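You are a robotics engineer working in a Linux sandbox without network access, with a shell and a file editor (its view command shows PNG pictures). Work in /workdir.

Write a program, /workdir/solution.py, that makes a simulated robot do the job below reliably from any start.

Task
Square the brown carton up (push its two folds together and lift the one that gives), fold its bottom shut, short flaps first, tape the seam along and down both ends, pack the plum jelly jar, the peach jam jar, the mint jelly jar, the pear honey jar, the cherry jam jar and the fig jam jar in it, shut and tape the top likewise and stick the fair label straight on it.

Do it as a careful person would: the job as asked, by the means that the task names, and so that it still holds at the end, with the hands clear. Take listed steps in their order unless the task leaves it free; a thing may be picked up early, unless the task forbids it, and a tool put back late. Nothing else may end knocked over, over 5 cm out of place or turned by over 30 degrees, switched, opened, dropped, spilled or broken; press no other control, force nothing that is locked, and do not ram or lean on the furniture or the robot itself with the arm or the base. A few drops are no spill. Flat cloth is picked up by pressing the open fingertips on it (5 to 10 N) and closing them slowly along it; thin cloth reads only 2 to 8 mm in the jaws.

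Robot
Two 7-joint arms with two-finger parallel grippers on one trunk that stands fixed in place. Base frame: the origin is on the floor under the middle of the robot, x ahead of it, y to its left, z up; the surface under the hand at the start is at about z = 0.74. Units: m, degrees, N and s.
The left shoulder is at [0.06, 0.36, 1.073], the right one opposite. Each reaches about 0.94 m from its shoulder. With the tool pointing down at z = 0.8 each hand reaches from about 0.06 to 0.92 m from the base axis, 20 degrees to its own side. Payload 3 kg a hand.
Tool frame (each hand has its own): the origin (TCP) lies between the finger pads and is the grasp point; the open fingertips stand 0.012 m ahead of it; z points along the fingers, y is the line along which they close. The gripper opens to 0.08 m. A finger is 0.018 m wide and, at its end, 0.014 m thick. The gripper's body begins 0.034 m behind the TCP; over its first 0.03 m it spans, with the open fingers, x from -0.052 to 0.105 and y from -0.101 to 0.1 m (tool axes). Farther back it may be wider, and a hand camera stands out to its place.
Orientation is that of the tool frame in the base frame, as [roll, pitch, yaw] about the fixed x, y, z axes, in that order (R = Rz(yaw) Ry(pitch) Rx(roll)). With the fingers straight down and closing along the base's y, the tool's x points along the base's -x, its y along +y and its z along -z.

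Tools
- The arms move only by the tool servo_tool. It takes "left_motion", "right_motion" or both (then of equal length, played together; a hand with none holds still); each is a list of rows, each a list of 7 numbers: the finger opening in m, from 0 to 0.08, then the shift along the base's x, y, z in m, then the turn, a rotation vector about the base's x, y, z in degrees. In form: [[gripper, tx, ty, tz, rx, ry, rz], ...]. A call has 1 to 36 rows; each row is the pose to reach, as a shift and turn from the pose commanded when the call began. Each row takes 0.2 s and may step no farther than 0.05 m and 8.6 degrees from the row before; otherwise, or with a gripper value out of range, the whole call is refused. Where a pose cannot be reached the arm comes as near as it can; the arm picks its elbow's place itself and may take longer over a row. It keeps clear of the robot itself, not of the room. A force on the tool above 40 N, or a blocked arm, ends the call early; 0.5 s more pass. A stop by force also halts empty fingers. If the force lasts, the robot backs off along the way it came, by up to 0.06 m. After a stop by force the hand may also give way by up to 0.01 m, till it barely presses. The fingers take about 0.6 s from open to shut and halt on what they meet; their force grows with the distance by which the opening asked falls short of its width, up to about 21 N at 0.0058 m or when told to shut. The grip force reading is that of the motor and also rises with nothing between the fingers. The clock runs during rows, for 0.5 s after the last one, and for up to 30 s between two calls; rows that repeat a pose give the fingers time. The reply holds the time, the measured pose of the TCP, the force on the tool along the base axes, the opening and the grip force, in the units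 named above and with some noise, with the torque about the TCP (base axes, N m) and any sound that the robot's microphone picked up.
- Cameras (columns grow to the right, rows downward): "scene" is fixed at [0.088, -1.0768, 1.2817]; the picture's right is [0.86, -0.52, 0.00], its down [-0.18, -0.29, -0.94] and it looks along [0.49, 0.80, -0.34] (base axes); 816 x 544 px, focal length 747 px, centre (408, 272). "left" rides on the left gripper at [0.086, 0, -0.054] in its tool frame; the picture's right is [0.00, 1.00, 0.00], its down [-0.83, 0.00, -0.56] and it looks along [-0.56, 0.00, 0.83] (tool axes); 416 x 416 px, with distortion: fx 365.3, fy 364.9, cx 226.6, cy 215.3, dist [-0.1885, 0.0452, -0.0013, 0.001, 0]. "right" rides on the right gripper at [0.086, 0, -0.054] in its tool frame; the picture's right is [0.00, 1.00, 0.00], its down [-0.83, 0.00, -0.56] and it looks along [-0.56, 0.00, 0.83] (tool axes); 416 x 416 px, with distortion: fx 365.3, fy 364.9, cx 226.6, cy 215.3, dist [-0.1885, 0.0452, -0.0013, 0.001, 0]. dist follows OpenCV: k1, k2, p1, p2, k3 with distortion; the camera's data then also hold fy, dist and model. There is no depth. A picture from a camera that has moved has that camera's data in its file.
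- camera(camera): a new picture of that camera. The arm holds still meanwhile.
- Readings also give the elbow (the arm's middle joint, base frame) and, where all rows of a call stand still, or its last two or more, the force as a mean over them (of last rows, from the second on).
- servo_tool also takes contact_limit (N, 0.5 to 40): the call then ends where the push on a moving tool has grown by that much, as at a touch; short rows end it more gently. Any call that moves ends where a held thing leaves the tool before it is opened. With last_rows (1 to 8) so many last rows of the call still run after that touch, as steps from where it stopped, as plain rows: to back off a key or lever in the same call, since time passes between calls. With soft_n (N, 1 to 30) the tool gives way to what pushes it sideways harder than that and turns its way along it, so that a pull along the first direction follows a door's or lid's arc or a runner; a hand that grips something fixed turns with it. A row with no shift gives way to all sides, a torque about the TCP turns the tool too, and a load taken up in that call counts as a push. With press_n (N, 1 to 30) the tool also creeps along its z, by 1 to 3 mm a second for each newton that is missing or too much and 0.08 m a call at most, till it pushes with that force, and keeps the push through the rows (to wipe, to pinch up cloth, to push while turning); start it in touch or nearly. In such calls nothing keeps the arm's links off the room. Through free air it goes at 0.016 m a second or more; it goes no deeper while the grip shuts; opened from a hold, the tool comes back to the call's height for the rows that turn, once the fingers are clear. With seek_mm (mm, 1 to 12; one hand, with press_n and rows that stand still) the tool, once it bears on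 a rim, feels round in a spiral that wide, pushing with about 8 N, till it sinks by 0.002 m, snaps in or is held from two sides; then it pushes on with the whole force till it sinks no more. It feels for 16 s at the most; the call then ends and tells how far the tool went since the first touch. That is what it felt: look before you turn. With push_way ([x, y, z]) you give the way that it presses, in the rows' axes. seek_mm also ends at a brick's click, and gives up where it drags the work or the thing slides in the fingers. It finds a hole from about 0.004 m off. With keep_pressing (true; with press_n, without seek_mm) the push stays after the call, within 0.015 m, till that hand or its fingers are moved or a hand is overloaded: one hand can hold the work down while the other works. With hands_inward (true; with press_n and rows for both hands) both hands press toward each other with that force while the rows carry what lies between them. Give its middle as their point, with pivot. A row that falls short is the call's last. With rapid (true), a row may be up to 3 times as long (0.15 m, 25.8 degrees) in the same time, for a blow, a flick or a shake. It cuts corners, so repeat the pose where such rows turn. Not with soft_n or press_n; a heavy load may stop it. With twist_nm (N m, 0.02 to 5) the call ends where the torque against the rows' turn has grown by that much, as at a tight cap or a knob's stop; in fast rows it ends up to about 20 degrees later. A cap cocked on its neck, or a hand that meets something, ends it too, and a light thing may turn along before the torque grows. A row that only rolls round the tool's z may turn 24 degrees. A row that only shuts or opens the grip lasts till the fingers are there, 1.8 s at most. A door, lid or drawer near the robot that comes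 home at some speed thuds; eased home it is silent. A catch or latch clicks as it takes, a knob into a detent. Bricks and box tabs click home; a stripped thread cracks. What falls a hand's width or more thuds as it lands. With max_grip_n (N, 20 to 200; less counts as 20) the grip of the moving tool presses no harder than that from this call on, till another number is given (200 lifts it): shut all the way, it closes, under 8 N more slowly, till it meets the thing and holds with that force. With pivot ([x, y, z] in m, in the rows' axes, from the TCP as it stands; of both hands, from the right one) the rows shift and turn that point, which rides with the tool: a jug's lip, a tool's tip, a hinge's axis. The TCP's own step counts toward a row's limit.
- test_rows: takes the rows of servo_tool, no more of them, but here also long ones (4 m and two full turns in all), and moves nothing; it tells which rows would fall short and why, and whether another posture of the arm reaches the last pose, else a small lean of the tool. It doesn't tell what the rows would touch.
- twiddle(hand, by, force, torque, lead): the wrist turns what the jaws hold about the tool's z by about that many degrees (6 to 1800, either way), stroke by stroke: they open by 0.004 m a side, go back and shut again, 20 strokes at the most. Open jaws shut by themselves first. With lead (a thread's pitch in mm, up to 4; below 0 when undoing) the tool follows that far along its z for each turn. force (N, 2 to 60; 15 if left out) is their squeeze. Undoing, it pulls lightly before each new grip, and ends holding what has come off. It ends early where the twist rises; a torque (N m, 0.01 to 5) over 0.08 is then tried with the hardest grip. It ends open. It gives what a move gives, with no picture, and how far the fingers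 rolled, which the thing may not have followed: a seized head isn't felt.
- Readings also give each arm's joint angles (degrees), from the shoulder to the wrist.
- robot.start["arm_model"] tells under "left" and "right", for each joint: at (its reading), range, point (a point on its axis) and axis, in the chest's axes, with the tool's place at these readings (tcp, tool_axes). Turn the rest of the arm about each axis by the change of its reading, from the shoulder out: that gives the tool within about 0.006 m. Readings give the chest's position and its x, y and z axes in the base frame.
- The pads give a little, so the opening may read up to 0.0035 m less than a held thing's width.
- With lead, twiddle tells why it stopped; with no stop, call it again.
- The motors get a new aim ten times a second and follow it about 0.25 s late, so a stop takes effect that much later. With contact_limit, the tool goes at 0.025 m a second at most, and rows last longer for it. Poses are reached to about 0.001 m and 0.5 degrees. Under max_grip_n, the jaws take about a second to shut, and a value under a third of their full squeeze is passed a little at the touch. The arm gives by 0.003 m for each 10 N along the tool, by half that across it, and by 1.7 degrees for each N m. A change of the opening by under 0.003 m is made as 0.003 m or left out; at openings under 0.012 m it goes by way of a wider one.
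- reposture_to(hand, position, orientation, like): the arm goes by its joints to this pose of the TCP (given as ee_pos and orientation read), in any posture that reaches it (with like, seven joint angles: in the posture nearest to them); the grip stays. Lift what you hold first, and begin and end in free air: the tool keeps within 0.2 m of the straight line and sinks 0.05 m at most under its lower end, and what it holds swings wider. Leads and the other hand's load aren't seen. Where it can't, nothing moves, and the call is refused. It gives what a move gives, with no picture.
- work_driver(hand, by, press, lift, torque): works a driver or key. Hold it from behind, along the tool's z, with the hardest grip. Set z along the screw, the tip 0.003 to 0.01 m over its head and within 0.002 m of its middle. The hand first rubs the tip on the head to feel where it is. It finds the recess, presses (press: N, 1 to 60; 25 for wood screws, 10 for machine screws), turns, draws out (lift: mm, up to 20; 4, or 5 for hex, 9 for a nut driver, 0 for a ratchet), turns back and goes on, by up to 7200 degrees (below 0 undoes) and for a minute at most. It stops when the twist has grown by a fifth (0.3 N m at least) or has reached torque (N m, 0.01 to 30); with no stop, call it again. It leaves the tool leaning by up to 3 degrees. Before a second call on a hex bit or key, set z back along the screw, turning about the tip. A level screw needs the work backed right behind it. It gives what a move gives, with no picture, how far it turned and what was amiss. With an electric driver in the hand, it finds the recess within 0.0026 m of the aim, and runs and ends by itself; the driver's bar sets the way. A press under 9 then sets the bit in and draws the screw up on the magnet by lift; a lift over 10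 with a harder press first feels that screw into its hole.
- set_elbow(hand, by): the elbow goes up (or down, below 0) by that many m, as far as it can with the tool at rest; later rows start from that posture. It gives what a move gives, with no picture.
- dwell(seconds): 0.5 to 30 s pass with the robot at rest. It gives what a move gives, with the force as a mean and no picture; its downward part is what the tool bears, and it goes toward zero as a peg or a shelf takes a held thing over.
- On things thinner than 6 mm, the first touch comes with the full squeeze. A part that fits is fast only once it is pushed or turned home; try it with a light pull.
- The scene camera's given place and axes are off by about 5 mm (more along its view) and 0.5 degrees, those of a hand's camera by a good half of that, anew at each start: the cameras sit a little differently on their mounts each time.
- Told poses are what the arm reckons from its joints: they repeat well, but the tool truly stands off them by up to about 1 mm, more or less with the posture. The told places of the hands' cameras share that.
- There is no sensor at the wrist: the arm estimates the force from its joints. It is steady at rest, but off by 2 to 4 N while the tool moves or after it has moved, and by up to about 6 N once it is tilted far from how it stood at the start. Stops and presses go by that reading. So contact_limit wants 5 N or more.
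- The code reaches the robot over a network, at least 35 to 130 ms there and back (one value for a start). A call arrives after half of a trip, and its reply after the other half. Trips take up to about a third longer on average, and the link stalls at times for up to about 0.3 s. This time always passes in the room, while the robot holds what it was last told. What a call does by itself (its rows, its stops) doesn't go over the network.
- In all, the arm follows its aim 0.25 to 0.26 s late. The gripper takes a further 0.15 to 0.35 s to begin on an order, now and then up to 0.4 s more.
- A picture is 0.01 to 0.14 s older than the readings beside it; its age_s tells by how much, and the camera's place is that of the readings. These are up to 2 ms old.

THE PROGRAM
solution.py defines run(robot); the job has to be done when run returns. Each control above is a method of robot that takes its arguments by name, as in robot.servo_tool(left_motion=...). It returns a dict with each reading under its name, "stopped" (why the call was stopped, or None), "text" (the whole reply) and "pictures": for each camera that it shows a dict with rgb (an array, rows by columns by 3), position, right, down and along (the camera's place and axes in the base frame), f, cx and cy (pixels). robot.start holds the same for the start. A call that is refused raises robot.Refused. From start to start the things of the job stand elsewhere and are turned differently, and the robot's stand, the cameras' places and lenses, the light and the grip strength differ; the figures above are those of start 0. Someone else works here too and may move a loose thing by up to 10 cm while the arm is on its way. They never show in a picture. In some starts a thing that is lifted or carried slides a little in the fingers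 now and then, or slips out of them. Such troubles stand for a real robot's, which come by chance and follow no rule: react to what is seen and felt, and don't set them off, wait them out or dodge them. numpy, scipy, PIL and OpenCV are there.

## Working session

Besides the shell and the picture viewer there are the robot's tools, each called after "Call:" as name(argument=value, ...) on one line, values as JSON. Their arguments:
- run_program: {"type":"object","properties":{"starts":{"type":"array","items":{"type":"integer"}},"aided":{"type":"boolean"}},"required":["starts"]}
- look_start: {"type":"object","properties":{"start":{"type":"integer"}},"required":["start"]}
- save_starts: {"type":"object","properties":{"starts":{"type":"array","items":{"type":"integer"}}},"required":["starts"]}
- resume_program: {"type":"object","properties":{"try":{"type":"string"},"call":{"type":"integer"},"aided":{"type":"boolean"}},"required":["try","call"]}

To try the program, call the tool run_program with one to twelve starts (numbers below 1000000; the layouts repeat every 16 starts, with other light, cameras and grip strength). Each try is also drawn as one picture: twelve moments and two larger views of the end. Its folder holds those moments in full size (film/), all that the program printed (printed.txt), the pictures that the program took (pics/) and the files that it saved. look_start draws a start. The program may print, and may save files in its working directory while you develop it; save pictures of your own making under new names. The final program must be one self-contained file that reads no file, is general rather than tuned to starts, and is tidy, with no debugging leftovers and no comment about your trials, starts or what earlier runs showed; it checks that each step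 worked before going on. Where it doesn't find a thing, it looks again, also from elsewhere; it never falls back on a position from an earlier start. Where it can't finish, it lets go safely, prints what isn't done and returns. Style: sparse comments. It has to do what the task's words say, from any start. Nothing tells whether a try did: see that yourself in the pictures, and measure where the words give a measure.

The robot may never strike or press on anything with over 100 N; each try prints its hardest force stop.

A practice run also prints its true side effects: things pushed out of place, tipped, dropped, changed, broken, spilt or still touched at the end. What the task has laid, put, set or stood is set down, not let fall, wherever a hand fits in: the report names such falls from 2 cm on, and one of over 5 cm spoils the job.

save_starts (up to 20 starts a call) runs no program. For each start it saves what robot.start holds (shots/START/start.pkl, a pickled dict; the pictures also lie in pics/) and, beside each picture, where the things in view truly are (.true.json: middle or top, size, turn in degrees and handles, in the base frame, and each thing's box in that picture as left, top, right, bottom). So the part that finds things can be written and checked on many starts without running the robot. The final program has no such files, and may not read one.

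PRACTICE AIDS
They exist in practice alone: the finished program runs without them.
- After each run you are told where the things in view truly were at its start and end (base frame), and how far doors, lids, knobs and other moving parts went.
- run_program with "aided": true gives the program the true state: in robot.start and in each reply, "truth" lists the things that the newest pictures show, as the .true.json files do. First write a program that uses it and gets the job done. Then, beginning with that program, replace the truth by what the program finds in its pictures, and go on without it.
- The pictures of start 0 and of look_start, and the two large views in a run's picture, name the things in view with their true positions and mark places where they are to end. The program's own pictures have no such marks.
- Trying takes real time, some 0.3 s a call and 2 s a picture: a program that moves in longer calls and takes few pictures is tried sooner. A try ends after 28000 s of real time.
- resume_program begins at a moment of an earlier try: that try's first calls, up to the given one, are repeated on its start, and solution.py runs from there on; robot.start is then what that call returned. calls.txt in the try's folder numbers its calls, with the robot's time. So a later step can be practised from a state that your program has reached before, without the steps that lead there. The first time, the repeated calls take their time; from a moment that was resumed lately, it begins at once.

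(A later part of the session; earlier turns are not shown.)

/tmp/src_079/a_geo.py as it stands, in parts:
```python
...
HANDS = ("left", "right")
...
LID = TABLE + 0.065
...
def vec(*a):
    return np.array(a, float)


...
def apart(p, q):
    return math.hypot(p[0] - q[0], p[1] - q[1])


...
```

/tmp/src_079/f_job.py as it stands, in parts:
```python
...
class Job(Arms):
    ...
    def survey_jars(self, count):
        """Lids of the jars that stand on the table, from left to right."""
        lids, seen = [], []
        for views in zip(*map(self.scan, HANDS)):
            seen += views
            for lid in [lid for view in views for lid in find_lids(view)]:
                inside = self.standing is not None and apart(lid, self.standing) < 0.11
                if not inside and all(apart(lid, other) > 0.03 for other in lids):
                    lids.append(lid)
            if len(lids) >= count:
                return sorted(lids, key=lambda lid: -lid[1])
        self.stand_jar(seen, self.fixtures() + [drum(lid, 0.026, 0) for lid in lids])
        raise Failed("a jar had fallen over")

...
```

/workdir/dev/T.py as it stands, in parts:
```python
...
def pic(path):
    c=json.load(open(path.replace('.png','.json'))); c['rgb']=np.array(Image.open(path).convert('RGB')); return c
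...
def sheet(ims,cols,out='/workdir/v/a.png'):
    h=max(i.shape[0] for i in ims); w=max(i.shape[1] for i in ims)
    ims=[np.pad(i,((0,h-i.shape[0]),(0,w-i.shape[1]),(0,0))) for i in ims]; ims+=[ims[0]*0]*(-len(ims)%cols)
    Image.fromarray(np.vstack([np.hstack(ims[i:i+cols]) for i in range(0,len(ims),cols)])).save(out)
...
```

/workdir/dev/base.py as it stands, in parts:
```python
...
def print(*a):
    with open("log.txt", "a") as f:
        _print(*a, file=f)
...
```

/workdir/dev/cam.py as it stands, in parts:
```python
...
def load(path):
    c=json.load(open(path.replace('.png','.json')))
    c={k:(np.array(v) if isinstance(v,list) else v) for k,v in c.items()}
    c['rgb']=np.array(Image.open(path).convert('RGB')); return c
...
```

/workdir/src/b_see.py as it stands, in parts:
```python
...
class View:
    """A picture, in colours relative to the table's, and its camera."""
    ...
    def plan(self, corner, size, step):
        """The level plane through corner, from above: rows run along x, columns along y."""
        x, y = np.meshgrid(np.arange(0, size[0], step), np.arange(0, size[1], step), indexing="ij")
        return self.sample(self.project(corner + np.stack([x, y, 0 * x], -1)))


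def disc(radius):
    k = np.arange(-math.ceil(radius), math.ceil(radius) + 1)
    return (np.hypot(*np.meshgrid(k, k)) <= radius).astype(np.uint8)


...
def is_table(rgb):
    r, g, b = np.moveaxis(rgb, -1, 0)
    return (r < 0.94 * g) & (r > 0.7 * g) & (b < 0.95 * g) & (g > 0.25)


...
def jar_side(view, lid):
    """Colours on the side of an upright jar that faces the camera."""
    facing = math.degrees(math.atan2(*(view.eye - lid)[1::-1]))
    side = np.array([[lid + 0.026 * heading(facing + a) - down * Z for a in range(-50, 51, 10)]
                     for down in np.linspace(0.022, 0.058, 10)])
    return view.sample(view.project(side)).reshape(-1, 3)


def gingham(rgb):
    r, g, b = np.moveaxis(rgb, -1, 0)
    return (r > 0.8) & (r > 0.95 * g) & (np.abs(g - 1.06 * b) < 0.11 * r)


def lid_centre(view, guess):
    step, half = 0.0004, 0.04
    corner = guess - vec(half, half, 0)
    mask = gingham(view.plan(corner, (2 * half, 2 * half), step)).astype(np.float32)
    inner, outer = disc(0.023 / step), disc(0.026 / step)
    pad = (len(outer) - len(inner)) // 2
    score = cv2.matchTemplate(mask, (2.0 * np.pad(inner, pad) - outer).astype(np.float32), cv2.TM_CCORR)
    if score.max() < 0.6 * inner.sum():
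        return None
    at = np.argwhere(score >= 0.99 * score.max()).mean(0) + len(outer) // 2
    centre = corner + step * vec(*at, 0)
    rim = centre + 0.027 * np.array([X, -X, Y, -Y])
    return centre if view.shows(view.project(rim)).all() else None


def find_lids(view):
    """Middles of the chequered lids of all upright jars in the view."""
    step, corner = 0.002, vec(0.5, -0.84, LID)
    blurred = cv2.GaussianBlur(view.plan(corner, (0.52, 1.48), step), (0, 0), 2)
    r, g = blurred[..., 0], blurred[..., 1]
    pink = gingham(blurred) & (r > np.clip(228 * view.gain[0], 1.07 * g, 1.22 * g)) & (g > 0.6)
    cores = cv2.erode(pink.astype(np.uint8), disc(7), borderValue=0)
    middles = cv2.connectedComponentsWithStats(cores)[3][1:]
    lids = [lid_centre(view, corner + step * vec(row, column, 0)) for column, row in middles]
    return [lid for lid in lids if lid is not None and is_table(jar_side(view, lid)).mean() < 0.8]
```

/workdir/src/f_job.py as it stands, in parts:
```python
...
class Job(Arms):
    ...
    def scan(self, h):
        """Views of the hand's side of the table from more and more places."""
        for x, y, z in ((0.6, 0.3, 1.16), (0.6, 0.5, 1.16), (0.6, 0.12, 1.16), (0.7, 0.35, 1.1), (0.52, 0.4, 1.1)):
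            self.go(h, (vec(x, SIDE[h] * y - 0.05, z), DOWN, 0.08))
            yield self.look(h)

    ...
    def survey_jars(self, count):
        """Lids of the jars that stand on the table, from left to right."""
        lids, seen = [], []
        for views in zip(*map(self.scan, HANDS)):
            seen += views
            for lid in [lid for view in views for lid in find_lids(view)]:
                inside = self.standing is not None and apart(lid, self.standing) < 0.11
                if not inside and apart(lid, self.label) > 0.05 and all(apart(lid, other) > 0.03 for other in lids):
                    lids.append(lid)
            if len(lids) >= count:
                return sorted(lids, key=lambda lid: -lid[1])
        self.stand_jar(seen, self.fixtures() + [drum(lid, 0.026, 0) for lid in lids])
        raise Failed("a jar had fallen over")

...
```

View /workdir/v/board.png

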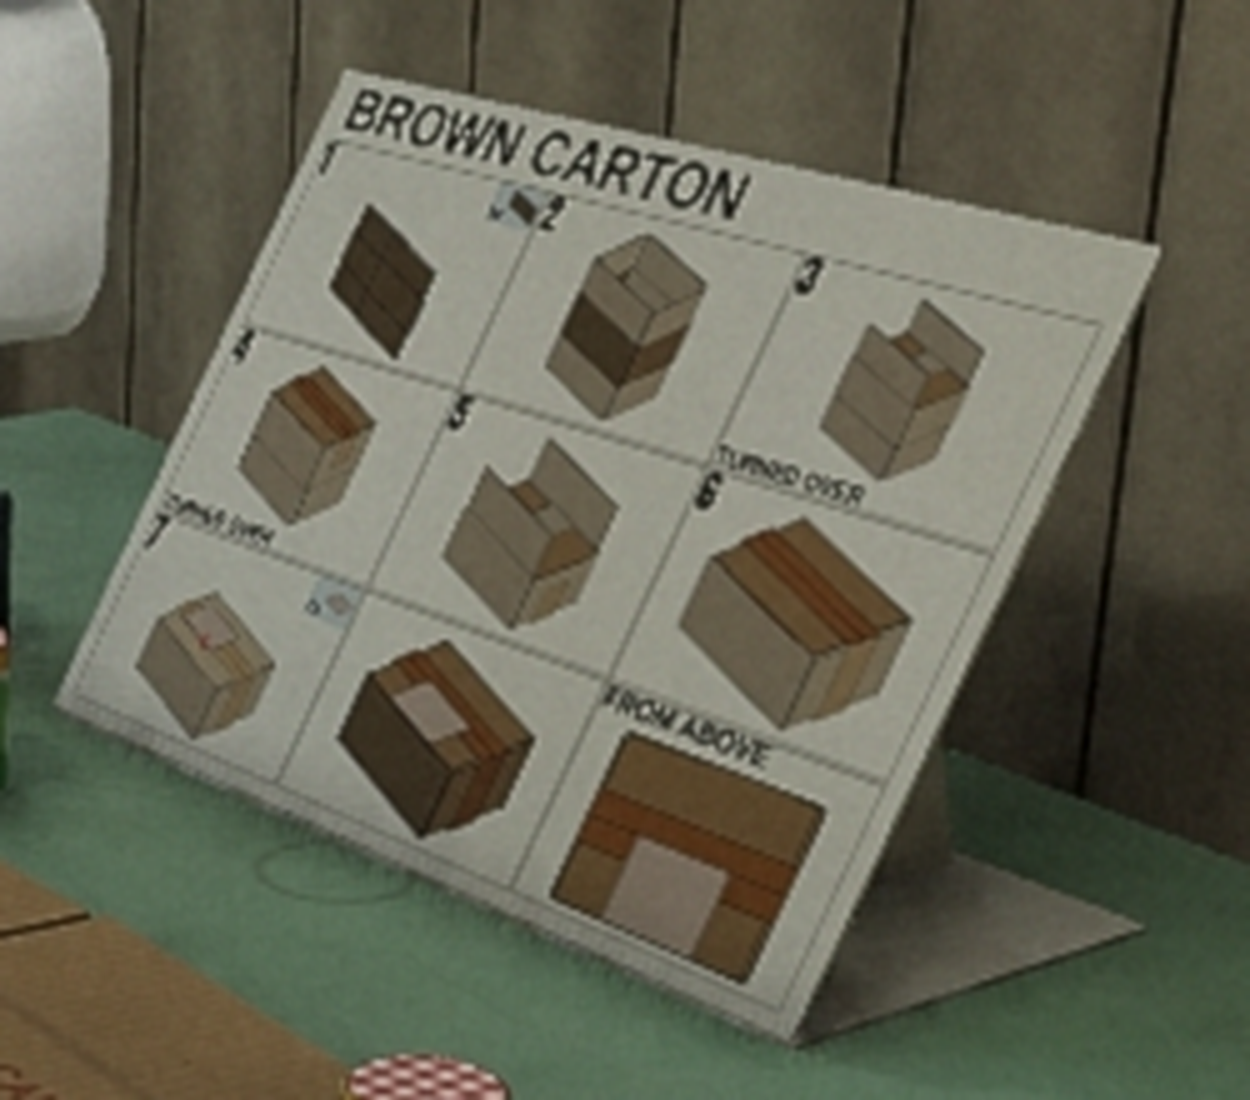

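```bash
cd /workdir && cat dev/T.py; ls runs/088_start151/pics | grep png | tr '\n' ' '; sed -n 277,300p runs/088_start151/log.txt | sed -E 's/ [a-z]{2,3}:-?[0-9]+//g' | cut -c1-150
```

```text
import sys, json, glob, time
from PIL import Image
import numpy as np
np.set_printoptions(precision=4,suppress=True,linewidth=200)
for f in sorted(glob.glob('/workdir/src/[a-z]_*.py')): exec(compile(open(f).read(),f,'exec'))
def pic(path):
    c=json.load(open(path.replace('.png','.json'))); c['rgb']=np.array(Image.open(path).convert('RGB')); return c
def u8(rgb,k=140): return np.clip(rgb*k,0,255).astype(np.uint8)
def sheet(ims,cols,out='/workdir/v/a.png'):
    h=max(i.shape[0] for i in ims); w=max(i.shape[1] for i in ims)
    ims=[np.pad(i,((0,h-i.shape[0]),(0,w-i.shape[1]),(0,0))) for i in ims]; ims+=[ims[0]*0]*(-len(ims)%cols)
    Image.fromarray(np.vstack([np.hstack(ims[i:i+cols]) for i in range(0,len(ims),cols)])).save(out)
def overlay(v,solids,feature=warmth,k=2,reach=3):
    im=cv2.resize(u8(v.rgb),None,fx=k,fy=k,interpolation=cv2.INTER_CUBIC)
    r,uv,n=outline(v,solids)
    if len(uv):
        g=nearest_edges(v,uv,n,reach,feature)
        for p,gg in zip(uv,g): cv2.circle(im,tuple(np.round((p+0.5)*k-0.5).astype(int).tolist()),1,(255,0,255) if not np.isfinite(gg) else (0,255,255) if abs(gg)<0.8 else (255,255,0) if gg>0 else (0,0,255),-1)
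    return im
000_left.png 000_right.png 000_scene.png 002_left.png 004_right.png 006_left.png 008_right.png 011_left.png 025_left.png 039_left.png 053_right.png 067_right.png 081_right.png 095_left.png 096_right.png 099_left.png 100_right.png 102_left.png 103_right.png 106_left.png 107_right.png 109_left.png 110_right.png 112_left.png 113_right.png 120_left.png 121_right.png 130_left.png 131_right.png 145_left.png 146_right.png 159_left.png 160_right.png 163_left.png 164_right.png 169_right.png 180_left.png 181_right.png 184_left.png 185_right.png 195_left.png 196_right.png 199_left.png 200_right.png 208_left.png 209_right.png 213_left.png 214_right.png 222_right.png 224_right.png 261_left.png 262_right.png 264_left.png 267_right.png 272_left.png 273_right.png 289_left.png 290_right.png 293_left.png 294_right.png 305_left.png 306_right.png 317_left.png 318_right.png 321_left.png 322_right.png 325_left.png 328_right.png 330_left.png 332_right.png 334_left.png 336_right.png 338_left.png 340_right.png 342_left.png 344_right.png 355_left.png 356_right.png 359_left.png 361_right.png 363_left.png 365_right.png 367_left.png 369_right.png 371_left.png 383_left.png 395_left.png 408_right.png 419_right.png 431_right.png 442_left.png 443_right.png 448_left.png 449_right.png 464_left.png 465_right.png 468_left.png 469_right.png 477_right.png 509_left.png 510_right.png 512_left.png 515_right.png 519_left.png 520_right.png 523_left.png 535_right.png 545_right.png #304 536s wait:621<let_go:843 | l [0.52,0.351,1.1] F[0,2,2] o0.0794 g0 m42/4 | r [0.52,-0.451,1.15] F[-2,-1,1] o0.0801 g0 m49/4  C[0.672,-0.173,0.787]
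#305 538s attempt:833<let_go:853 | l [0.52,0.35,1.15] F[0,1,2] o0.0794 g0 m48/4  C[0.672,-0.173,0.787] 172.0/90
#306 538s attempt:833<let_go:854 | l [0.52,0.35,1.15] F[0,1,2] o0.0794 g0 m48/4  C[0.672,-0.173,0.787] 172.0/90
#307 540s reposture:625<attempt:833 | l [0.58,0.321,1.1] F[-1,0,0] o0.0794 g0 m53/4 q[-17,-6,21,121,3,65,2]  C[0.672,-0.173,0.787] 172.0/90
#308 542s reposture:625<attempt:833 | r [0.58,-0.45,1.1] F[-1,-1,0] o0.0801 g0 m54/4 q[-7,-4,-2,120,0,65,-10]  C[0.672,-0.173,0.787] 172.0/90
#309 545s overlook:910<see_box:929 | l [0.573,0.052,1.151] F[0,1,0] o0.0794 g0 m73/4 | r [0.573,-0.248,1.151] F[-1,0,-2] o0.0801 g0 m59/4  C[0.672,-0.
  FIT@311 [ 0.6788 -0.0985] [ -8.2  92.5 -62.1 -62.4 -67.4 -67.3] share [0.86] sd [0.3 0.2] [0.2 0.3 0.9 1.  0.5 0.4] err [-0.6  0.5] dyaw -0.2  C[0.6
#312 548s empty_slots:1051<pack:1055 | l [0.58,0.318,1.1] F[1,1,0] o0.0794 g0 m53/4 | r [0.579,-0.45,1.1] F[-1,0,0] o0.0801 g0 m54/4  C[0.672,-0.173,0
#313 550s scan:874<survey_jars:887 | l [0.6,0.25,1.16] F[0,1,2] o0.0794 g0 m66/4  C[0.672,-0.173,0.787] 172.0/90
#315 551s scan:874<survey_jars:887 | r [0.599,-0.349,1.16] F[-2,-2,0] o0.0801 g0 m63/4  C[0.672,-0.173,0.787] 172.0/90
#317 554s scan:874<survey_jars:887 | l [0.6,0.448,1.16] F[1,0,0] o0.0794 g0 m65/4  C[0.672,-0.173,0.787] 172.0/90
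#319 556s scan:874<survey_jars:887 | r [0.6,-0.55,1.16] F[-2,-2,0] o0.0801 g0 m70/4  C[0.672,-0.173,0.787] 172.0/90 
#321 559s name_jars:1072<pack:1056 | l [0.638,0.592,0.969] F[0,-1,0] o0.0794 g0 m65/4  C[0.672,-0.173,0.787] 172.0/90 
#323 561s name_jars:1072<pack:1056 | r [0.626,-0.792,0.97] F[-1,-1,0] o0.0801 g0 m58/4  C[0.672,-0.173,0.787] 172.0/90 
#325 564s take_jar:951<pack:1060 | l [0.76,0.521,0.865] F[0,1,0] o0.0735 g0 m55/2  C[0.672,-0.173,0.787] 172.0/90 
#327 565s take_jar:954<pack:1060 | l [0.76,0.521,0.828] F[0,2,3] o0.0735 g0 m51/2  C[0.672,-0.173,0.787] 172.0/90 
#328 567s take_jar:955<pack:1060 | l [0.76,0.521,0.802] F[2,2,1] o0.0735 g0 m49/2  C[0.672,-0.173,0.787] 172.0/90 
#329 568s shut:617<take_jar:956 | l [0.76,0.521,0.802] F[2,2,1] o0.0514 g42 m49/2  C[0.672,-0.173,0.787] 172.0/90 
#330 570s pack:1061 | l [0.76,0.521,0.952] F[0,0,-1] o0.0514 g42 m57/4  C[0.672,-0.173,0.787] 172.0/90 
#331 574s put_down:859<pack:1063 | l [0.674,-0.137,0.881] F[-1,3,-1] o0.0514 g42 m26/4  C[0.672,-0.173,0.787] 172.0/90
#332 579s lower:604<set_down:863 | l [0.674,-0.137,0.806] F[1,0,-2] o0.0514 g42 m24/4  C[0.672,-0.173,0.787] 172.0/90
#333 580s set_down:864<put_down:860 | l [0.674,-0.137,0.806] F[0,0,0] o0.0584 g0 m25/4  C[0.672,-0.173,0.787] 172.0/90
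#334 581s set_down:866<put_down:860 | l [0.674,-0.137,0.83] F[1,-1,1] o0.0584 g0 m26/4  C[0.672,-0.173,0.787] 172.0/90
#335 582s set_down:867<put_down:860 | l [0.674,-0.137,0.954] F[2,4,1] o0.0584 g0 m22/4  C[0.672,-0.173,0.787] 172.0/90
```

```bash
cd /workdir && cat > /tmp/t1.py <<'E'
exec(open('/workdir/dev/T.py').read())
d='runs/088_start151/pics/'
g={'left':View(pic(d+'002_left.png')).gain,'right':View(pic(d+'004_right.png')).gain}
print({h:255*v for h,v in g.items()})
ims=[]
for n in '325_left 328_right 330_left 332_right 334_left 336_right 338_left 340_right 342_left 344_right 359_left 361_right 363_left 365_right'.split():
    p=pic(d+n+'.png'); v=View(p,g[n[4:]]); print(n,[l[:2].round(3).tolist() for l in find_lids(v)])
    if n in ('332_right','340_right','365_right'): ims.append(p['rgb'])
sheet(ims,3)
E
python /tmp/t1.py
```

```text
{'left': array([1.861 , 1.8736, 1.9227]), 'right': array([1.2095, 1.2618, 1.3412])}
325_left []
328_right []
330_left [[0.596, 0.521], [0.677, 0.521], [0.759, 0.522]]
332_right [[0.595, -0.717], [0.671, -0.717]]
334_left []
336_right []
338_left []
340_right []
342_left [[0.598, 0.523], [0.679, 0.523], [0.762, 0.524]]
344_right []
359_left []
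361_right []
363_left [[0.596, 0.521], [0.677, 0.521], [0.759, 0.522]]
365_right [[0.594, -0.717], [0.67, -0.717], [0.747, -0.717]]
```

View /workdir/v/a.png

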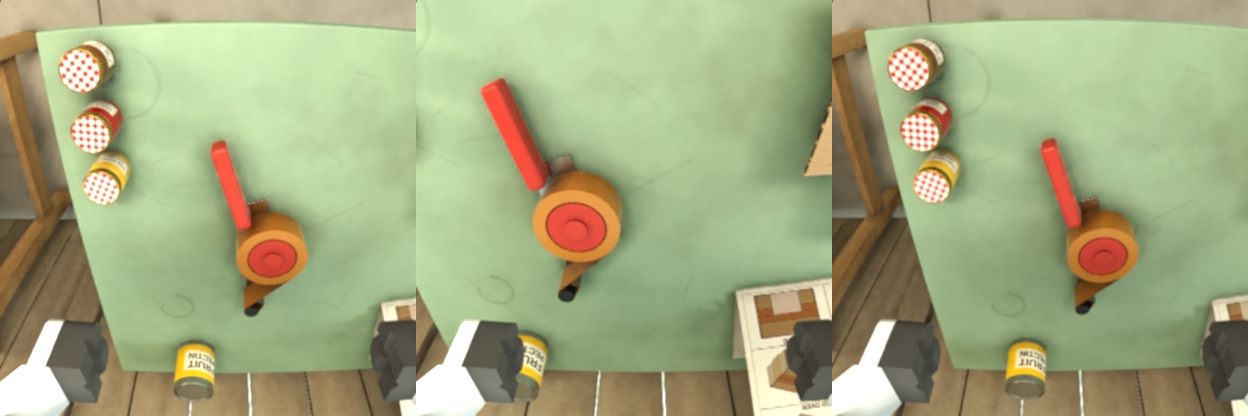

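```bash
cd /workdir && cat dev/tlids.py; cat > /tmp/t1.py <<'E'
exec(open('/workdir/dev/T.py').read())
d='runs/088_start151/pics/'
g={'left':View(pic(d+'002_left.png')).gain,'right':View(pic(d+'004_right.png')).gain}
ims=[]
for n in '332_right 365_right 008_right'.split():
    v=View(pic(d+n+'.png'),g[n[4:]])
    step, corner = 0.002, vec(0.5, -0.84, LID)
    b = cv2.GaussianBlur(v.plan(corner, (0.52, 1.48), step), (0, 0), 2)
    for c in ([(0.595,-0.717),(0.671,-0.717),(0.747,-0.717)] if n[0]=='3' else [(0.606,-0.353),(0.748,-0.326),(0.886,-0.322)]):
        i,j=np.round((vec(*c)-corner[:2])/step).astype(int); P=b[i-7:i+8,j-7:j+8][disc(7)>0]
        print(n,c,P.mean(0),'r/g',np.quantile(P[:,0]/P[:,1],[0,.5,1]),'ging',gingham(P).mean(),'thr',228*v.gain[0], 'g-1.06b',np.quantile((P[:,1]-1.06*P[:,2])/P[:,0],[0,1]))
E
python /tmp/t1.py
```

```text
"""find_lids on the first survey pictures of many runs, under several exposures: counts against the undistorted result"""
exec(open('/workdir/dev/T.py').read())
cv2.setNumThreads(1)
from multiprocessing import Pool
CE=[None,(1.2,1.26,1.33),(1.1,1.2,1.3),(1.3,1.2,1.15),(1.46,2.07,2.54),(1.25,1.7,2.0),(1.9,1.45,1.2)]
def one(f):
    p=pic(f); v0=View(p); out=[]
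    for c in CE:
        q=dict(p)
        if c: q['rgb']=(p['rgb']*v0.gain*255/c).clip(0,255).round().astype(np.uint8)
        out.append(find_lids(View(q)))
    return out
fs=[f for d in sorted(glob.glob('runs/07[259]_start*')) for f in sorted(glob.glob(d+'/pics/*_[lr]*.png'))[4:6]]
with Pool(2) as P: R=P.map(one,fs)
for k,c in enumerate(CE):
    miss=[(f[9:17],f[-9:-4],l[:2].round(2).tolist()) for f,r in zip(fs,R) for l in r[0] if not any(apart(l,m)<0.003 for m in r[k])]
    extra=[(f[9:17],f[-9:-4],l[:2].round(2).tolist()) for f,r in zip(fs,R) for l in r[k] if not any(apart(l,m)<0.003 for m in r[0])]
    print(c,sum(len(r[k]) for r in R),'of',3*len(fs),'miss',len(miss),miss[:4],'extra',len(extra),extra[:4])
print([(f[9:17],f[-9:-4],len(r[0])) for f,r in zip(fs,R) if len(r[0])!=3])
332_right (0.595, -0.717) [1.2733 1.1602 1.0998] r/g [1.0884 1.0967 1.1127] ging 1.0 thr 1.0814228876313863 g-1.06b [-0.0076  0.0055]
332_right (0.671, -0.717) [1.2507 1.1343 1.0759] r/g [1.0914 1.1022 1.1158] ging 1.0 thr 1.0814228876313863 g-1.06b [-0.0077  0.0032]
332_right (0.747, -0.717) [1.2643 1.189  1.1309] r/g [1.0553 1.0627 1.076 ] ging 1.0 thr 1.0814228876313863 g-1.06b [-0.0111  0.0018]
365_right (0.595, -0.717) [1.2331 1.0625 1.0081] r/g [1.1489 1.1608 1.1735] ging 1.0 thr 1.0814228876313863 g-1.06b [-0.0081  0.0043]
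365_right (0.671, -0.717) [1.2183 1.0473 0.9954] r/g [1.1473 1.1637 1.1797] ging 1.0 thr 1.0814228876313863 g-1.06b [-0.0096  0.0033]
365_right (0.747, -0.717) [1.2158 1.083  1.0351] r/g [1.1093 1.1229 1.1376] ging 1.0 thr 1.0814228876313863 g-1.06b [-0.0163 -0.001 ]
008_right (0.606, -0.353) [1.2342 1.0503 0.9939] r/g [1.163  1.1747 1.1905] ging 1.0 thr 1.0814228876313863 g-1.06b [-0.0066  0.0191]
008_right (0.748, -0.326) [1.2242 1.0973 1.0468] r/g [1.104  1.115  1.1366] ging 1.0 thr 1.0814228876313863 g-1.06b [-0.0174  0.0277]
008_right (0.886, -0.322) [1.1678 0.9223 0.8638] r/g [1.2325 1.2637 1.297 ] ging 1.0 thr 1.0814228876313863 g-1.06b [-0.0032  0.0646]
```

```bash
cd /workdir && cat > /tmp/t2.py <<'E'
exec(open('/workdir/dev/T.py').read())
cv2.setNumThreads(1)
from multiprocessing import Pool
def score_at(view, guess):
    step, half = 0.0004, 0.04
    corner = guess - vec(half, half, 0)
    mask = gingham(view.plan(corner, (2 * half, 2 * half), step)).astype(np.float32)
    inner, outer = disc(0.023 / step), disc(0.026 / step)
    pad = (len(outer) - len(inner)) // 2
    return cv2.matchTemplate(mask, (2.0 * np.pad(inner, pad) - outer).astype(np.float32), cv2.TM_CCORR).max()/inner.sum()
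def cands(view,lo):
    step, corner = 0.002, vec(0.5, -0.84, LID)
    blurred = cv2.GaussianBlur(view.plan(corner, (0.52, 1.48), step), (0, 0), 2)
    r, g = blurred[..., 0], blurred[..., 1]
    pink = gingham(blurred) & (r > np.clip(228 * view.gain[0], lo * g, 1.22 * g)) & (g > 0.6)
    cores = cv2.erode(pink.astype(np.uint8), disc(7), borderValue=0)
    middles = cv2.connectedComponentsWithStats(cores)[3][1:]
    lids = [lid_centre(view, corner + step * vec(row, column, 0)) for column, row in middles]
    return [(lid,score_at(view,lid)) for lid in lids if lid is not None and is_table(jar_side(view, lid)).mean() < 0.8]
CE=[None,(1.2,1.26,1.33),(1.05,1.12,1.2),(1.3,1.2,1.15),(1.25,1.7,2.0),(1.9,1.45,1.2)]
def one(a):
    f,f0=a; p=pic(f); g0=View(pic(f0)).gain; out=[]
    for c in CE:
        q=dict(p); g=g0
        if c: q['rgb']=(p['rgb']*g0*255/c).clip(0,255).round().astype(np.uint8); g=vec(*c)/255
        out.append(cands(View(q,g),LO))
    return out
LO=float(sys.argv[1])
fs=[]
for d in sorted(glob.glob('runs/07[59]_start*')+glob.glob('runs/088_start*')):
    for h in HANDS:
        L=sorted(glob.glob(d+'/pics/*_%s.png'%h))[1:]
        fs+=[(f,L[0]) for f in L[1:] if abs(json.load(open(f[:-3]+'json'))['position'][2]-1.214)<0.004 and abs(json.load(open(f[:-3]+'json'))['right'][1])>0.99][:4]
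with Pool(2) as P: R=P.map(one,fs)
print(len(fs))
for k,c in enumerate(CE):
    good=[s for r in R for l,s in r[k] if any(apart(l,m)<0.004 for m,_ in r[0])]
    miss=[(f[5:17],f[-13:-4],l[:2].round(2).tolist()) for (f,_),r in zip(fs,R) for l,_ in r[0] if not any(apart(l,m)<0.004 for m,_ in r[k])]
    extra=[(f[5:17],f[-13:-4],l[:2].round(2).tolist(),round(float(s),2)) for (f,_),r in zip(fs,R) for l,s in r[k] if not any(apart(l,m)<0.004 for m,_ in r[0])]
    print(c,len(good),np.quantile(good,[0,.01,.05,.5]).round(2),'miss',len(miss),miss[:3],'extra',len(extra),sorted(extra,key=lambda e:-e[3])[:5])
print(sorted([(round(float(s),2),f[5:17],f[-13:-4],l[:2].round(2).tolist()) for (f,_),r in zip(fs,R) for l,s in r[0]])[:12])
E
time python /tmp/t2.py 1.07; python /tmp/t2.py 1.0
```

```text
206
None 416 [0.75 0.89 0.92 0.96] miss 0 [] extra 0 []
(1.2, 1.26, 1.33) 406 [0.75 0.88 0.92 0.95] miss 11 [('075_start128', '347_right', [0.75, -0.71]), ('075_start130', '/344_left', [0.76, 0.52]), ('075_start131', '009_right', [0.75, -0.32])] extra 2 [('075_start131', '093_right', [0.95, -0.27], 0.79), ('075_start132', '/311_left', [1.02, 0.07], 0.77)]
(1.05, 1.12, 1.2) 343 [0.74 0.9  0.92 0.95] miss 73 [('075_start128', '009_right', [0.75, -0.38]), ('075_start128', '009_right', [0.76, -0.3]), ('075_start128', '347_right', [0.75, -0.71])] extra 2 [('079_start146', '066_right', [0.93, -0.28], 0.79), ('079_start147', '068_right', [0.95, -0.27], 0.78)]
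(1.3, 1.2, 1.15) 405 [0.65 0.68 0.9  0.95] miss 13 [('075_start131', '089_right', [0.73, -0.37]), ('075_start131', '093_right', [0.74, -0.72]), ('075_start137', '009_right', [0.76, -0.34])] extra 0 []
(1.25, 1.7, 2.0) 412 [0.75 0.88 0.91 0.95] miss 5 [('075_start131', '089_right', [0.73, -0.37]), ('075_start131', '093_right', [0.73, -0.37]), ('075_start131', '093_right', [0.74, -0.72])] extra 0 []
(1.9, 1.45, 1.2) 392 [0.75 0.83 0.91 0.96] miss 24 [('079_start148', '008_right', [0.63, -0.33]), ('079_start148', '008_right', [0.74, -0.33]), ('079_start148', '018_right', [0.63, -0.33])] extra 41 [('075_start130', '/006_left', [0.72, 0.3], 0.79), ('075_start130', '/006_left', [0.72, 0.3], 0.79), ('075_start130', '/006_left', [0.74, 0.27], 0.79), ('075_start130', '/006_left', [0.74, 0.27], 0.79), ('075_start130', '/340_left', [0.72, 0.3], 0.79)]
[(0.75, '075_start133', '/064_left', [0.98, 0.16]), (0.87, '079_start152', '/006_left', [0.85, 0.14]), (0.87, '088_start152', '/006_left', [0.85, 0.14]), (0.88, '079_start146', '/064_left', [0.92, 0.15]), (0.89, '075_start131', '/006_left', [0.76, 0.14]), (0.89, '075_start136', '/006_left', [0.86, 0.14]), (0.9, '075_start133', '008_right', [0.86, -0.37]), (0.9, '075_start133', '057_right', [0.86, -0.37]), (0.9, '075_start133', '061_right', [0.86, -0.37]), (0.9, '075_start137', '322_right', [0.75, -0.71]), (0.9, '079_start161', '009_right', [0.85, -0.34]), (0.9, '079_start161', '087_right', [0.85, -0.34])]
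206
None 468 [0.73 0.76 0.77 0.95] miss 0 [] extra 0 []
(1.2, 1.26, 1.33) 423 [0.75 0.77 0.91 0.95] miss 46 [('075_start128', '/341_left', [0.9, 0.26]), ('075_start128', '/341_left', [0.91, 0.26]), ('075_start128', '/341_left', [0.94, 0.27])] extra 245 [('079_start165', '/006_left', [0.97, 0.11], 0.81), ('088_start151', '/330_left', [1.01, 0.15], 0.81), ('088_start151', '/334_left', [0.97, -0.09], 0.81), ('075_start128', '343_right', [0.94, -0.11], 0.8), ('075_start131', '/006_left', [0.95, -0.02], 0.8)]
(1.05, 1.12, 1.2) 416 [0.79 0.9  0.92 0.95] miss 52 [('075_start128', '/341_left', [0.9, 0.26]), ('075_start128', '/341_left', [0.91, 0.26]), ('075_start128', '/341_left', [0.94, 0.27])] extra 350 [('079_start151', '018_right', [1.0, 0.14], 0.82), ('079_start165', '/006_left', [0.97, 0.11], 0.81), ('075_start128', '343_right', [0.94, -0.11], 0.8), ('075_start131', '089_right', [0.78, -0.63], 0.8), ('075_start133', '/006_left', [0.97, 0.11], 0.8)]
(1.3, 1.2, 1.15) 428 [0.62 0.66 0.77 0.95] miss 41 [('075_start128', '/341_left', [0.91, 0.26]), ('075_start132', '/006_left', [0.78, 0.26]), ('075_start132', '/006_left', [0.78, 0.26])] extra 348 [('088_start151', '/334_left', [0.97, -0.09], 0.81), ('075_start130', '405_right', [0.97, -0.06], 0.8), ('075_start131', '/082_left', [0.96, -0.02], 0.8), ('075_start133', '/064_left', [0.92, 0.29], 0.8), ('075_start135', '/023_left', [1.0, 0.14], 0.8)]
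(1.25, 1.7, 2.0) 435 [0.73 0.76 0.89 0.95] miss 31 [('075_start128', '/341_left', [0.9, 0.26]), ('075_start128', '/341_left', [0.91, 0.26]), ('075_start128', '/341_left', [0.94, 0.27])] extra 265 [('079_start165', '/006_left', [0.97, 0.11], 0.81), ('079_start165', '/006_left', [0.98, 0.11], 0.81), ('088_start151', '/330_left', [1.01, 0.14], 0.81), ('075_start128', '343_right', [0.94, -0.11], 0.8), ('075_start131', '/006_left', [0.95, -0.02], 0.8)]
(1.9, 1.45, 1.2) 392 [0.75 0.83 0.91 0.96] miss 76 [('075_start128', '/341_left', [0.9, 0.26]), ('075_start128', '/341_left', [0.91, 0.26]), ('075_start128', '/341_left', [0.94, 0.27])] extra 41 [('075_start130', '/006_left', [0.72, 0.3], 0.79), ('075_start130', '/006_left', [0.72, 0.3], 0.79), ('075_start130', '/006_left', [0.74, 0.27], 0.79), ('075_start130', '/006_left', [0.74, 0.27], 0.79), ('075_start130', '/340_left', [0.72, 0.3], 0.79)]
[(0.73, '088_start208', '/006_left', [0.92, 0.3]), (0.75, '075_start132', '/311_left', [0.77, 0.3]), (0.75, '075_start133', '/064_left', [0.98, 0.16]), (0.76, '075_start128', '/341_left', [0.9, 0.26]), (0.76, '075_start128', '/341_left', [0.91, 0.26]), (0.76, '075_start134', '/006_left', [0.81, 0.27]), (0.76, '075_start134', '/006_left', [0.81, 0.27]), (0.76, '079_start146', '/006_left', [0.71, 0.26]), (0.76, '079_start146', '/055_left', [0.73, 0.27]), (0.76, '079_start146', '/059_left', [0.72, 0.27]), (0.76, '079_start146', '/059_left', [0.94, 0.07]), (0.76, '079_start146', '/059_left', [0.97, 0.04])]
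real	1m17.260s
user	2m4.649s
sys	0m19.617s
```

```bash
cd /workdir && python - <<'E'
def edit(p,*pairs):
    s=open(p).read()
    for a,b in pairs:
        assert s.count(a)==1,a
        s=s.replace(a,b)
    open(p,'w').write(s)
edit('src/b_see.py',
 ("def lid_centre(view, guess):","def lid_centre(view, guess, least=0.6):"),
 ("if score.max() < 0.6 * inner.sum():","if score.max() < least * inner.sum():"),
 ("np.clip(228 * view.gain[0], 1.07 * g, 1.22 * g)","np.clip(228 * view.gain[0], 1.02 * g, 1.22 * g)"),
 ("corner + step * vec(row, column, 0)) for column, row in middles]","corner + step * vec(row, column, 0), 0.84) for column, row in middles]"))
edit('src/f_job.py',
 ("""        for x, y, z in ((0.6, 0.3, 1.16), (0.6, 0.5, 1.16), (0.6, 0.12, 1.16), (0.7, 0.35, 1.1), (0.52, 0.4, 1.1)):
""","""        for x, y, z in ((0.6, 0.3, 1.16), (0.6, 0.5, 1.16), (0.6, 0.12, 1.16),
                        (0.7, 0.35, 1.1), (0.62, 0.6, 1.1), (0.52, 0.4, 1.1)):
"""),
 ("if not inside and apart(lid, self.label) > 0.05 and all(","if not inside and all("))
E
cat > /tmp/t3.py <<'E'
exec(open('/workdir/dev/T.py').read())
cv2.setNumThreads(1)
from multiprocessing import Pool
new=find_lids
def old(view):
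    step, corner = 0.002, vec(0.5, -0.84, LID)
    blurred = cv2.GaussianBlur(view.plan(corner, (0.52, 1.48), step), (0, 0), 2)
    r, g = blurred[..., 0], blurred[..., 1]
    pink = gingham(blurred) & (r > np.clip(228 * view.gain[0], 1.07 * g, 1.22 * g)) & (g > 0.6)
    cores = cv2.erode(pink.astype(np.uint8), disc(7), borderValue=0)
    middles = cv2.connectedComponentsWithStats(cores)[3][1:]
    lids = [lid_centre(view, corner + step * vec(row, column, 0)) for column, row in middles]
    return [lid for lid in lids if lid is not None and is_table(jar_side(view, lid)).mean() < 0.8]
CE=[None,(1.2,1.26,1.33),(1.05,1.12,1.2),(1.3,1.2,1.15),(1.25,1.7,2.0),(1.9,1.45,1.2),(1.46,2.07,2.54,1.3,7)]
def one(a):
    f,f0=a; p=pic(f); g0=View(pic(f0)).gain; out=[old(View(p,g0))]
    for c in CE:
        q=dict(p); g=g0
        if c:
            im=(p['rgb']*g0*255/c[:3]).clip(0,255); g=vec(*c[:3])/255
            if len(c)>3: im=cv2.GaussianBlur(im,(0,0),c[3])+np.random.default_rng(0).normal(0,c[4],im.shape)
            q['rgb']=im.clip(0,255).round().astype(np.uint8)
        out.append(new(View(q,g)))
    return out
fs=[]
for d in sorted(glob.glob('runs/07[259]_start*')+glob.glob('runs/088_start*')):
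    for h in HANDS:
        L=sorted(glob.glob(d+'/pics/*_%s.png'%h))[1:]
        fs+=[(f,L[0]) for f in L[1:] if abs(json.load(open(f[:-3]+'json'))['position'][2]-1.214)<0.004 and abs(json.load(open(f[:-3]+'json'))['right'][1])>0.99][:4]
with Pool(2) as P: R=P.map(one,fs)
print(len(fs),sum(len(r[0]) for r in R))
for k,c in enumerate(CE,1):
    miss=[(f[5:18],f[-13:-4],l[:2].round(2).tolist()) for (f,_),r in zip(fs,R) for l in r[0] if not any(apart(l,m)<0.004 for m in r[k])]
    extra=[(f[5:18],f[-13:-4],l[:2].round(2).tolist()) for (f,_),r in zip(fs,R) for l in r[k] if not any(apart(l,m)<0.004 for m in r[0])]
    print(c,'miss',len(miss),miss[:3],'extra',len(extra),extra[:4])
E
time python /tmp/t3.py
```

```text
280 557
None miss 1 [('075_start133/', '/064_left', [0.98, 0.16])] extra 3 [('079_start151/', '013_right', [0.75, -0.32]), ('079_start151/', '018_right', [0.75, -0.32]), ('088_start151/', '332_right', [0.75, -0.72])]
(1.2, 1.26, 1.33) miss 1 [('075_start133/', '/064_left', [0.98, 0.16])] extra 3 [('079_start151/', '013_right', [0.75, -0.32]), ('079_start151/', '018_right', [0.75, -0.32]), ('088_start151/', '332_right', [0.75, -0.72])]
(1.05, 1.12, 1.2) miss 2 [('075_start133/', '/064_left', [0.98, 0.16]), ('075_start137/', '009_right', [0.76, -0.34])] extra 3 [('079_start151/', '013_right', [0.75, -0.32]), ('079_start151/', '018_right', [0.75, -0.32]), ('088_start151/', '332_right', [0.75, -0.72])]
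(1.3, 1.2, 1.15) miss 25 [('075_start133/', '/064_left', [0.98, 0.16]), ('079_start148/', '008_right', [0.63, -0.33]), ('079_start148/', '008_right', [0.74, -0.33])] extra 0 []
(1.25, 1.7, 2.0) miss 5 [('072_start120/', '/006_left', [0.85, 0.14]), ('075_start133/', '/064_left', [0.98, 0.16]), ('075_start136/', '/006_left', [0.86, 0.14])] extra 3 [('079_start151/', '013_right', [0.75, -0.32]), ('079_start151/', '018_right', [0.75, -0.32]), ('088_start151/', '332_right', [0.75, -0.72])]
(1.9, 1.45, 1.2) miss 30 [('075_start133/', '/064_left', [0.98, 0.16]), ('079_start148/', '008_right', [0.63, -0.33]), ('079_start148/', '008_right', [0.74, -0.33])] extra 0 []
(1.46, 2.07, 2.54, 1.3, 7) miss 67 [('072_start114/', '/006_left', [0.76, 0.15]), ('072_start114/', '/056_left', [0.85, 0.16]), ('072_start114/', '/061_left', [0.76, 0.52])] extra 0 []
real	2m8.171s
user	3m28.986s
sys	0m34.837s
```

```bash
cd /workdir && python - <<'E'
def edit(p,*pairs):
    s=open(p).read()
    for a,b in pairs:
        assert s.count(a)==1,a
        s=s.replace(a,b)
    open(p,'w').write(s)
edit('src/b_see.py',
 ("""    middles = cv2.connectedComponentsWithStats(cores)[3][1:]
    lids = [lid_centre(view, corner + step * vec(row, column, 0), 0.84) for column, row in middles]
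""","""    middles = cv2.connectedComponentsWithStats(cores)[3][1:].astype(int)
    # A lid that glare has bleached must stand out more clearly as a disc.
    lids = [lid_centre(view, corner + step * vec(i, j, 0), 0.6 if r[i, j] > 1.22 * g[i, j] else 0.84) for j, i in middles]
"""))
edit('src/f_job.py',("if not inside and all(","if not inside and apart(lid, self.label) > 0.05 and all("))
E
time python /tmp/t3.py | cut -c1-330
```

```text
280 557
None miss 0 [] extra 21 [('072_start119/', '/316_left', [0.85, 0.28]), ('075_start132/', '/006_left', [0.8, 0.31]), ('075_start132/', '/006_left', [0.81, 0.28]), ('075_start132/', '/006_left', [0.8, 0.31])]
(1.2, 1.26, 1.33) miss 0 [] extra 230 [('072_start112/', '/007_left', [0.92, 0.31]), ('072_start112/', '/007_left', [0.93, 0.28]), ('072_start112/', '/007_left', [0.93, 0.28]), ('072_start112/', '/328_left', [0.92, 0.3])]
(1.05, 1.12, 1.2) miss 2 [('075_start133/', '/064_left', [0.98, 0.16]), ('075_start137/', '009_right', [0.76, -0.34])] extra 548 [('072_start112/', '/007_left', [0.92, 0.31]), ('072_start112/', '/324_left', [0.92, 0.31]), ('072_start112/', '/324_left', [0.92, 0.31]), ('072_start112/', '/324_left', [0.93, 0.28])]
(1.3, 1.2, 1.15) miss 23 [('079_start148/', '008_right', [0.63, -0.33]), ('079_start148/', '008_right', [0.74, -0.33]), ('079_start148/', '008_right', [0.84, -0.37])] extra 3 [('072_start119/', '/316_left', [0.84, 0.32]), ('079_start149/', '/006_left', [0.92, 0.29]), ('079_start149/', '/103_left', [0.91, 0.26])]
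(1.25, 1.7, 2.0) miss 4 [('072_start120/', '/006_left', [0.85, 0.14]), ('075_start136/', '/006_left', [0.86, 0.14]), ('079_start152/', '/006_left', [0.85, 0.14])] extra 219 [('072_start112/', '/007_left', [0.92, 0.31]), ('072_start112/', '/007_left', [0.92, 0.31]), ('072_start112/', '/007_left', [0.93, 0.28]), ('072_start112/', 
(1.9, 1.45, 1.2) miss 24 [('079_start148/', '008_right', [0.63, -0.33]), ('079_start148/', '008_right', [0.74, -0.33]), ('079_start148/', '018_right', [0.63, -0.33])] extra 48 [('072_start112/', '/007_left', [0.92, 0.31]), ('072_start112/', '/007_left', [0.93, 0.28]), ('072_start112/', '/007_left', [0.92, 0.31]), ('072_start112/
(1.46, 2.07, 2.54, 1.3, 7) miss 37 [('072_start114/', '/056_left', [0.85, 0.16]), ('072_start114/', '/061_left', [0.76, 0.52]), ('075_start128/', '009_right', [0.75, -0.38])] extra 2 [('072_start119/', '/311_left', [0.84, 0.32]), ('072_start119/', '/311_left', [0.84, 0.32])]
real	2m8.789s
user	3m30.526s
sys	0m35.182s
```

```bash
cd /workdir && python - <<'E'
s=open('src/b_see.py').read()
a=s.index("def find_lids(view):")
s=s[:a]+'''def find_lids(view):
    """Middles of the chequered lids of all upright jars in the view, some of them twice."""
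    step, corner, lids = 0.002, vec(0.5, -0.84, LID), []
    blurred = cv2.GaussianBlur(view.plan(corner, (0.52, 1.48), step), (0, 0), 2)
    r, g = blurred[..., 0], blurred[..., 1]
    # A lid that glare has bleached must stand out more clearly as a disc.
    for redness, least in ((1.22, 0.6), (1.03, 0.84)):
        pink = gingham(blurred) & (r > redness * g) & (g > 0.6)
        cores = cv2.erode(pink.astype(np.uint8), disc(7), borderValue=0)
        middles = cv2.connectedComponentsWithStats(cores)[3][1:]
        lids += [lid_centre(view, corner + step * vec(row, column, 0), least) for column, row in middles]
    return [lid for lid in lids if lid is not None and is_table(jar_side(view, lid)).mean() < 0.8]
'''
open('src/b_see.py','w').write(s)
E
sed -i 's/^new=find_lids/def new(v):\n    L=[]\n    for l in find_lids(v):\n        if all(apart(l,m)>0.03 for m in L): L.append(l)\n    return L/' /tmp/t3.py; time python /tmp/t3.py | cut -c1-330; cp /tmp/t3.py dev/tlids.py
```

```text
280 557
None miss 0 [] extra 3 [('079_start151/', '013_right', [0.75, -0.32]), ('079_start151/', '018_right', [0.75, -0.32]), ('088_start151/', '332_right', [0.75, -0.72])]
(1.2, 1.26, 1.33) miss 1 [('075_start133/', '/064_left', [0.98, 0.16])] extra 3 [('079_start151/', '013_right', [0.75, -0.32]), ('079_start151/', '018_right', [0.75, -0.32]), ('088_start151/', '332_right', [0.75, -0.72])]
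(1.05, 1.12, 1.2) miss 7 [('072_start113/', '077_right', [0.75, -0.34]), ('075_start131/', '089_right', [0.73, -0.37]), ('075_start131/', '093_right', [0.73, -0.37])] extra 1 [('079_start151/', '013_right', [0.75, -0.32])]
(1.3, 1.2, 1.15) miss 25 [('075_start133/', '/064_left', [0.98, 0.16]), ('079_start148/', '008_right', [0.63, -0.33]), ('079_start148/', '008_right', [0.74, -0.33])] extra 0 []
(1.25, 1.7, 2.0) miss 3 [('072_start120/', '/006_left', [0.85, 0.14]), ('075_start133/', '/064_left', [0.98, 0.16]), ('075_start136/', '/006_left', [0.86, 0.14])] extra 3 [('079_start151/', '013_right', [0.75, -0.32]), ('079_start151/', '018_right', [0.75, -0.32]), ('088_start151/', '332_right', [0.75, -0.72])]
(1.9, 1.45, 1.2) miss 2 [('088_start2039', '008_right', [0.75, -0.33]), ('088_start2085', '/006_left', [0.61, 0.16])] extra 20 [('072_start112/', '/007_left', [0.92, 0.31]), ('072_start112/', '/007_left', [0.93, 0.28]), ('072_start113/', '/070_left', [0.67, 0.29]), ('075_start130/', '/006_left', [0.72, 0.3])]
(1.46, 2.07, 2.54, 1.3, 7) miss 25 [('072_start114/', '/056_left', [0.85, 0.16]), ('072_start114/', '/061_left', [0.76, 0.52]), ('072_start114/', '/061_left', [0.85, 0.16])] extra 0 []
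real	2m27.133s
user	3m59.091s
sys	0m35.543s
```

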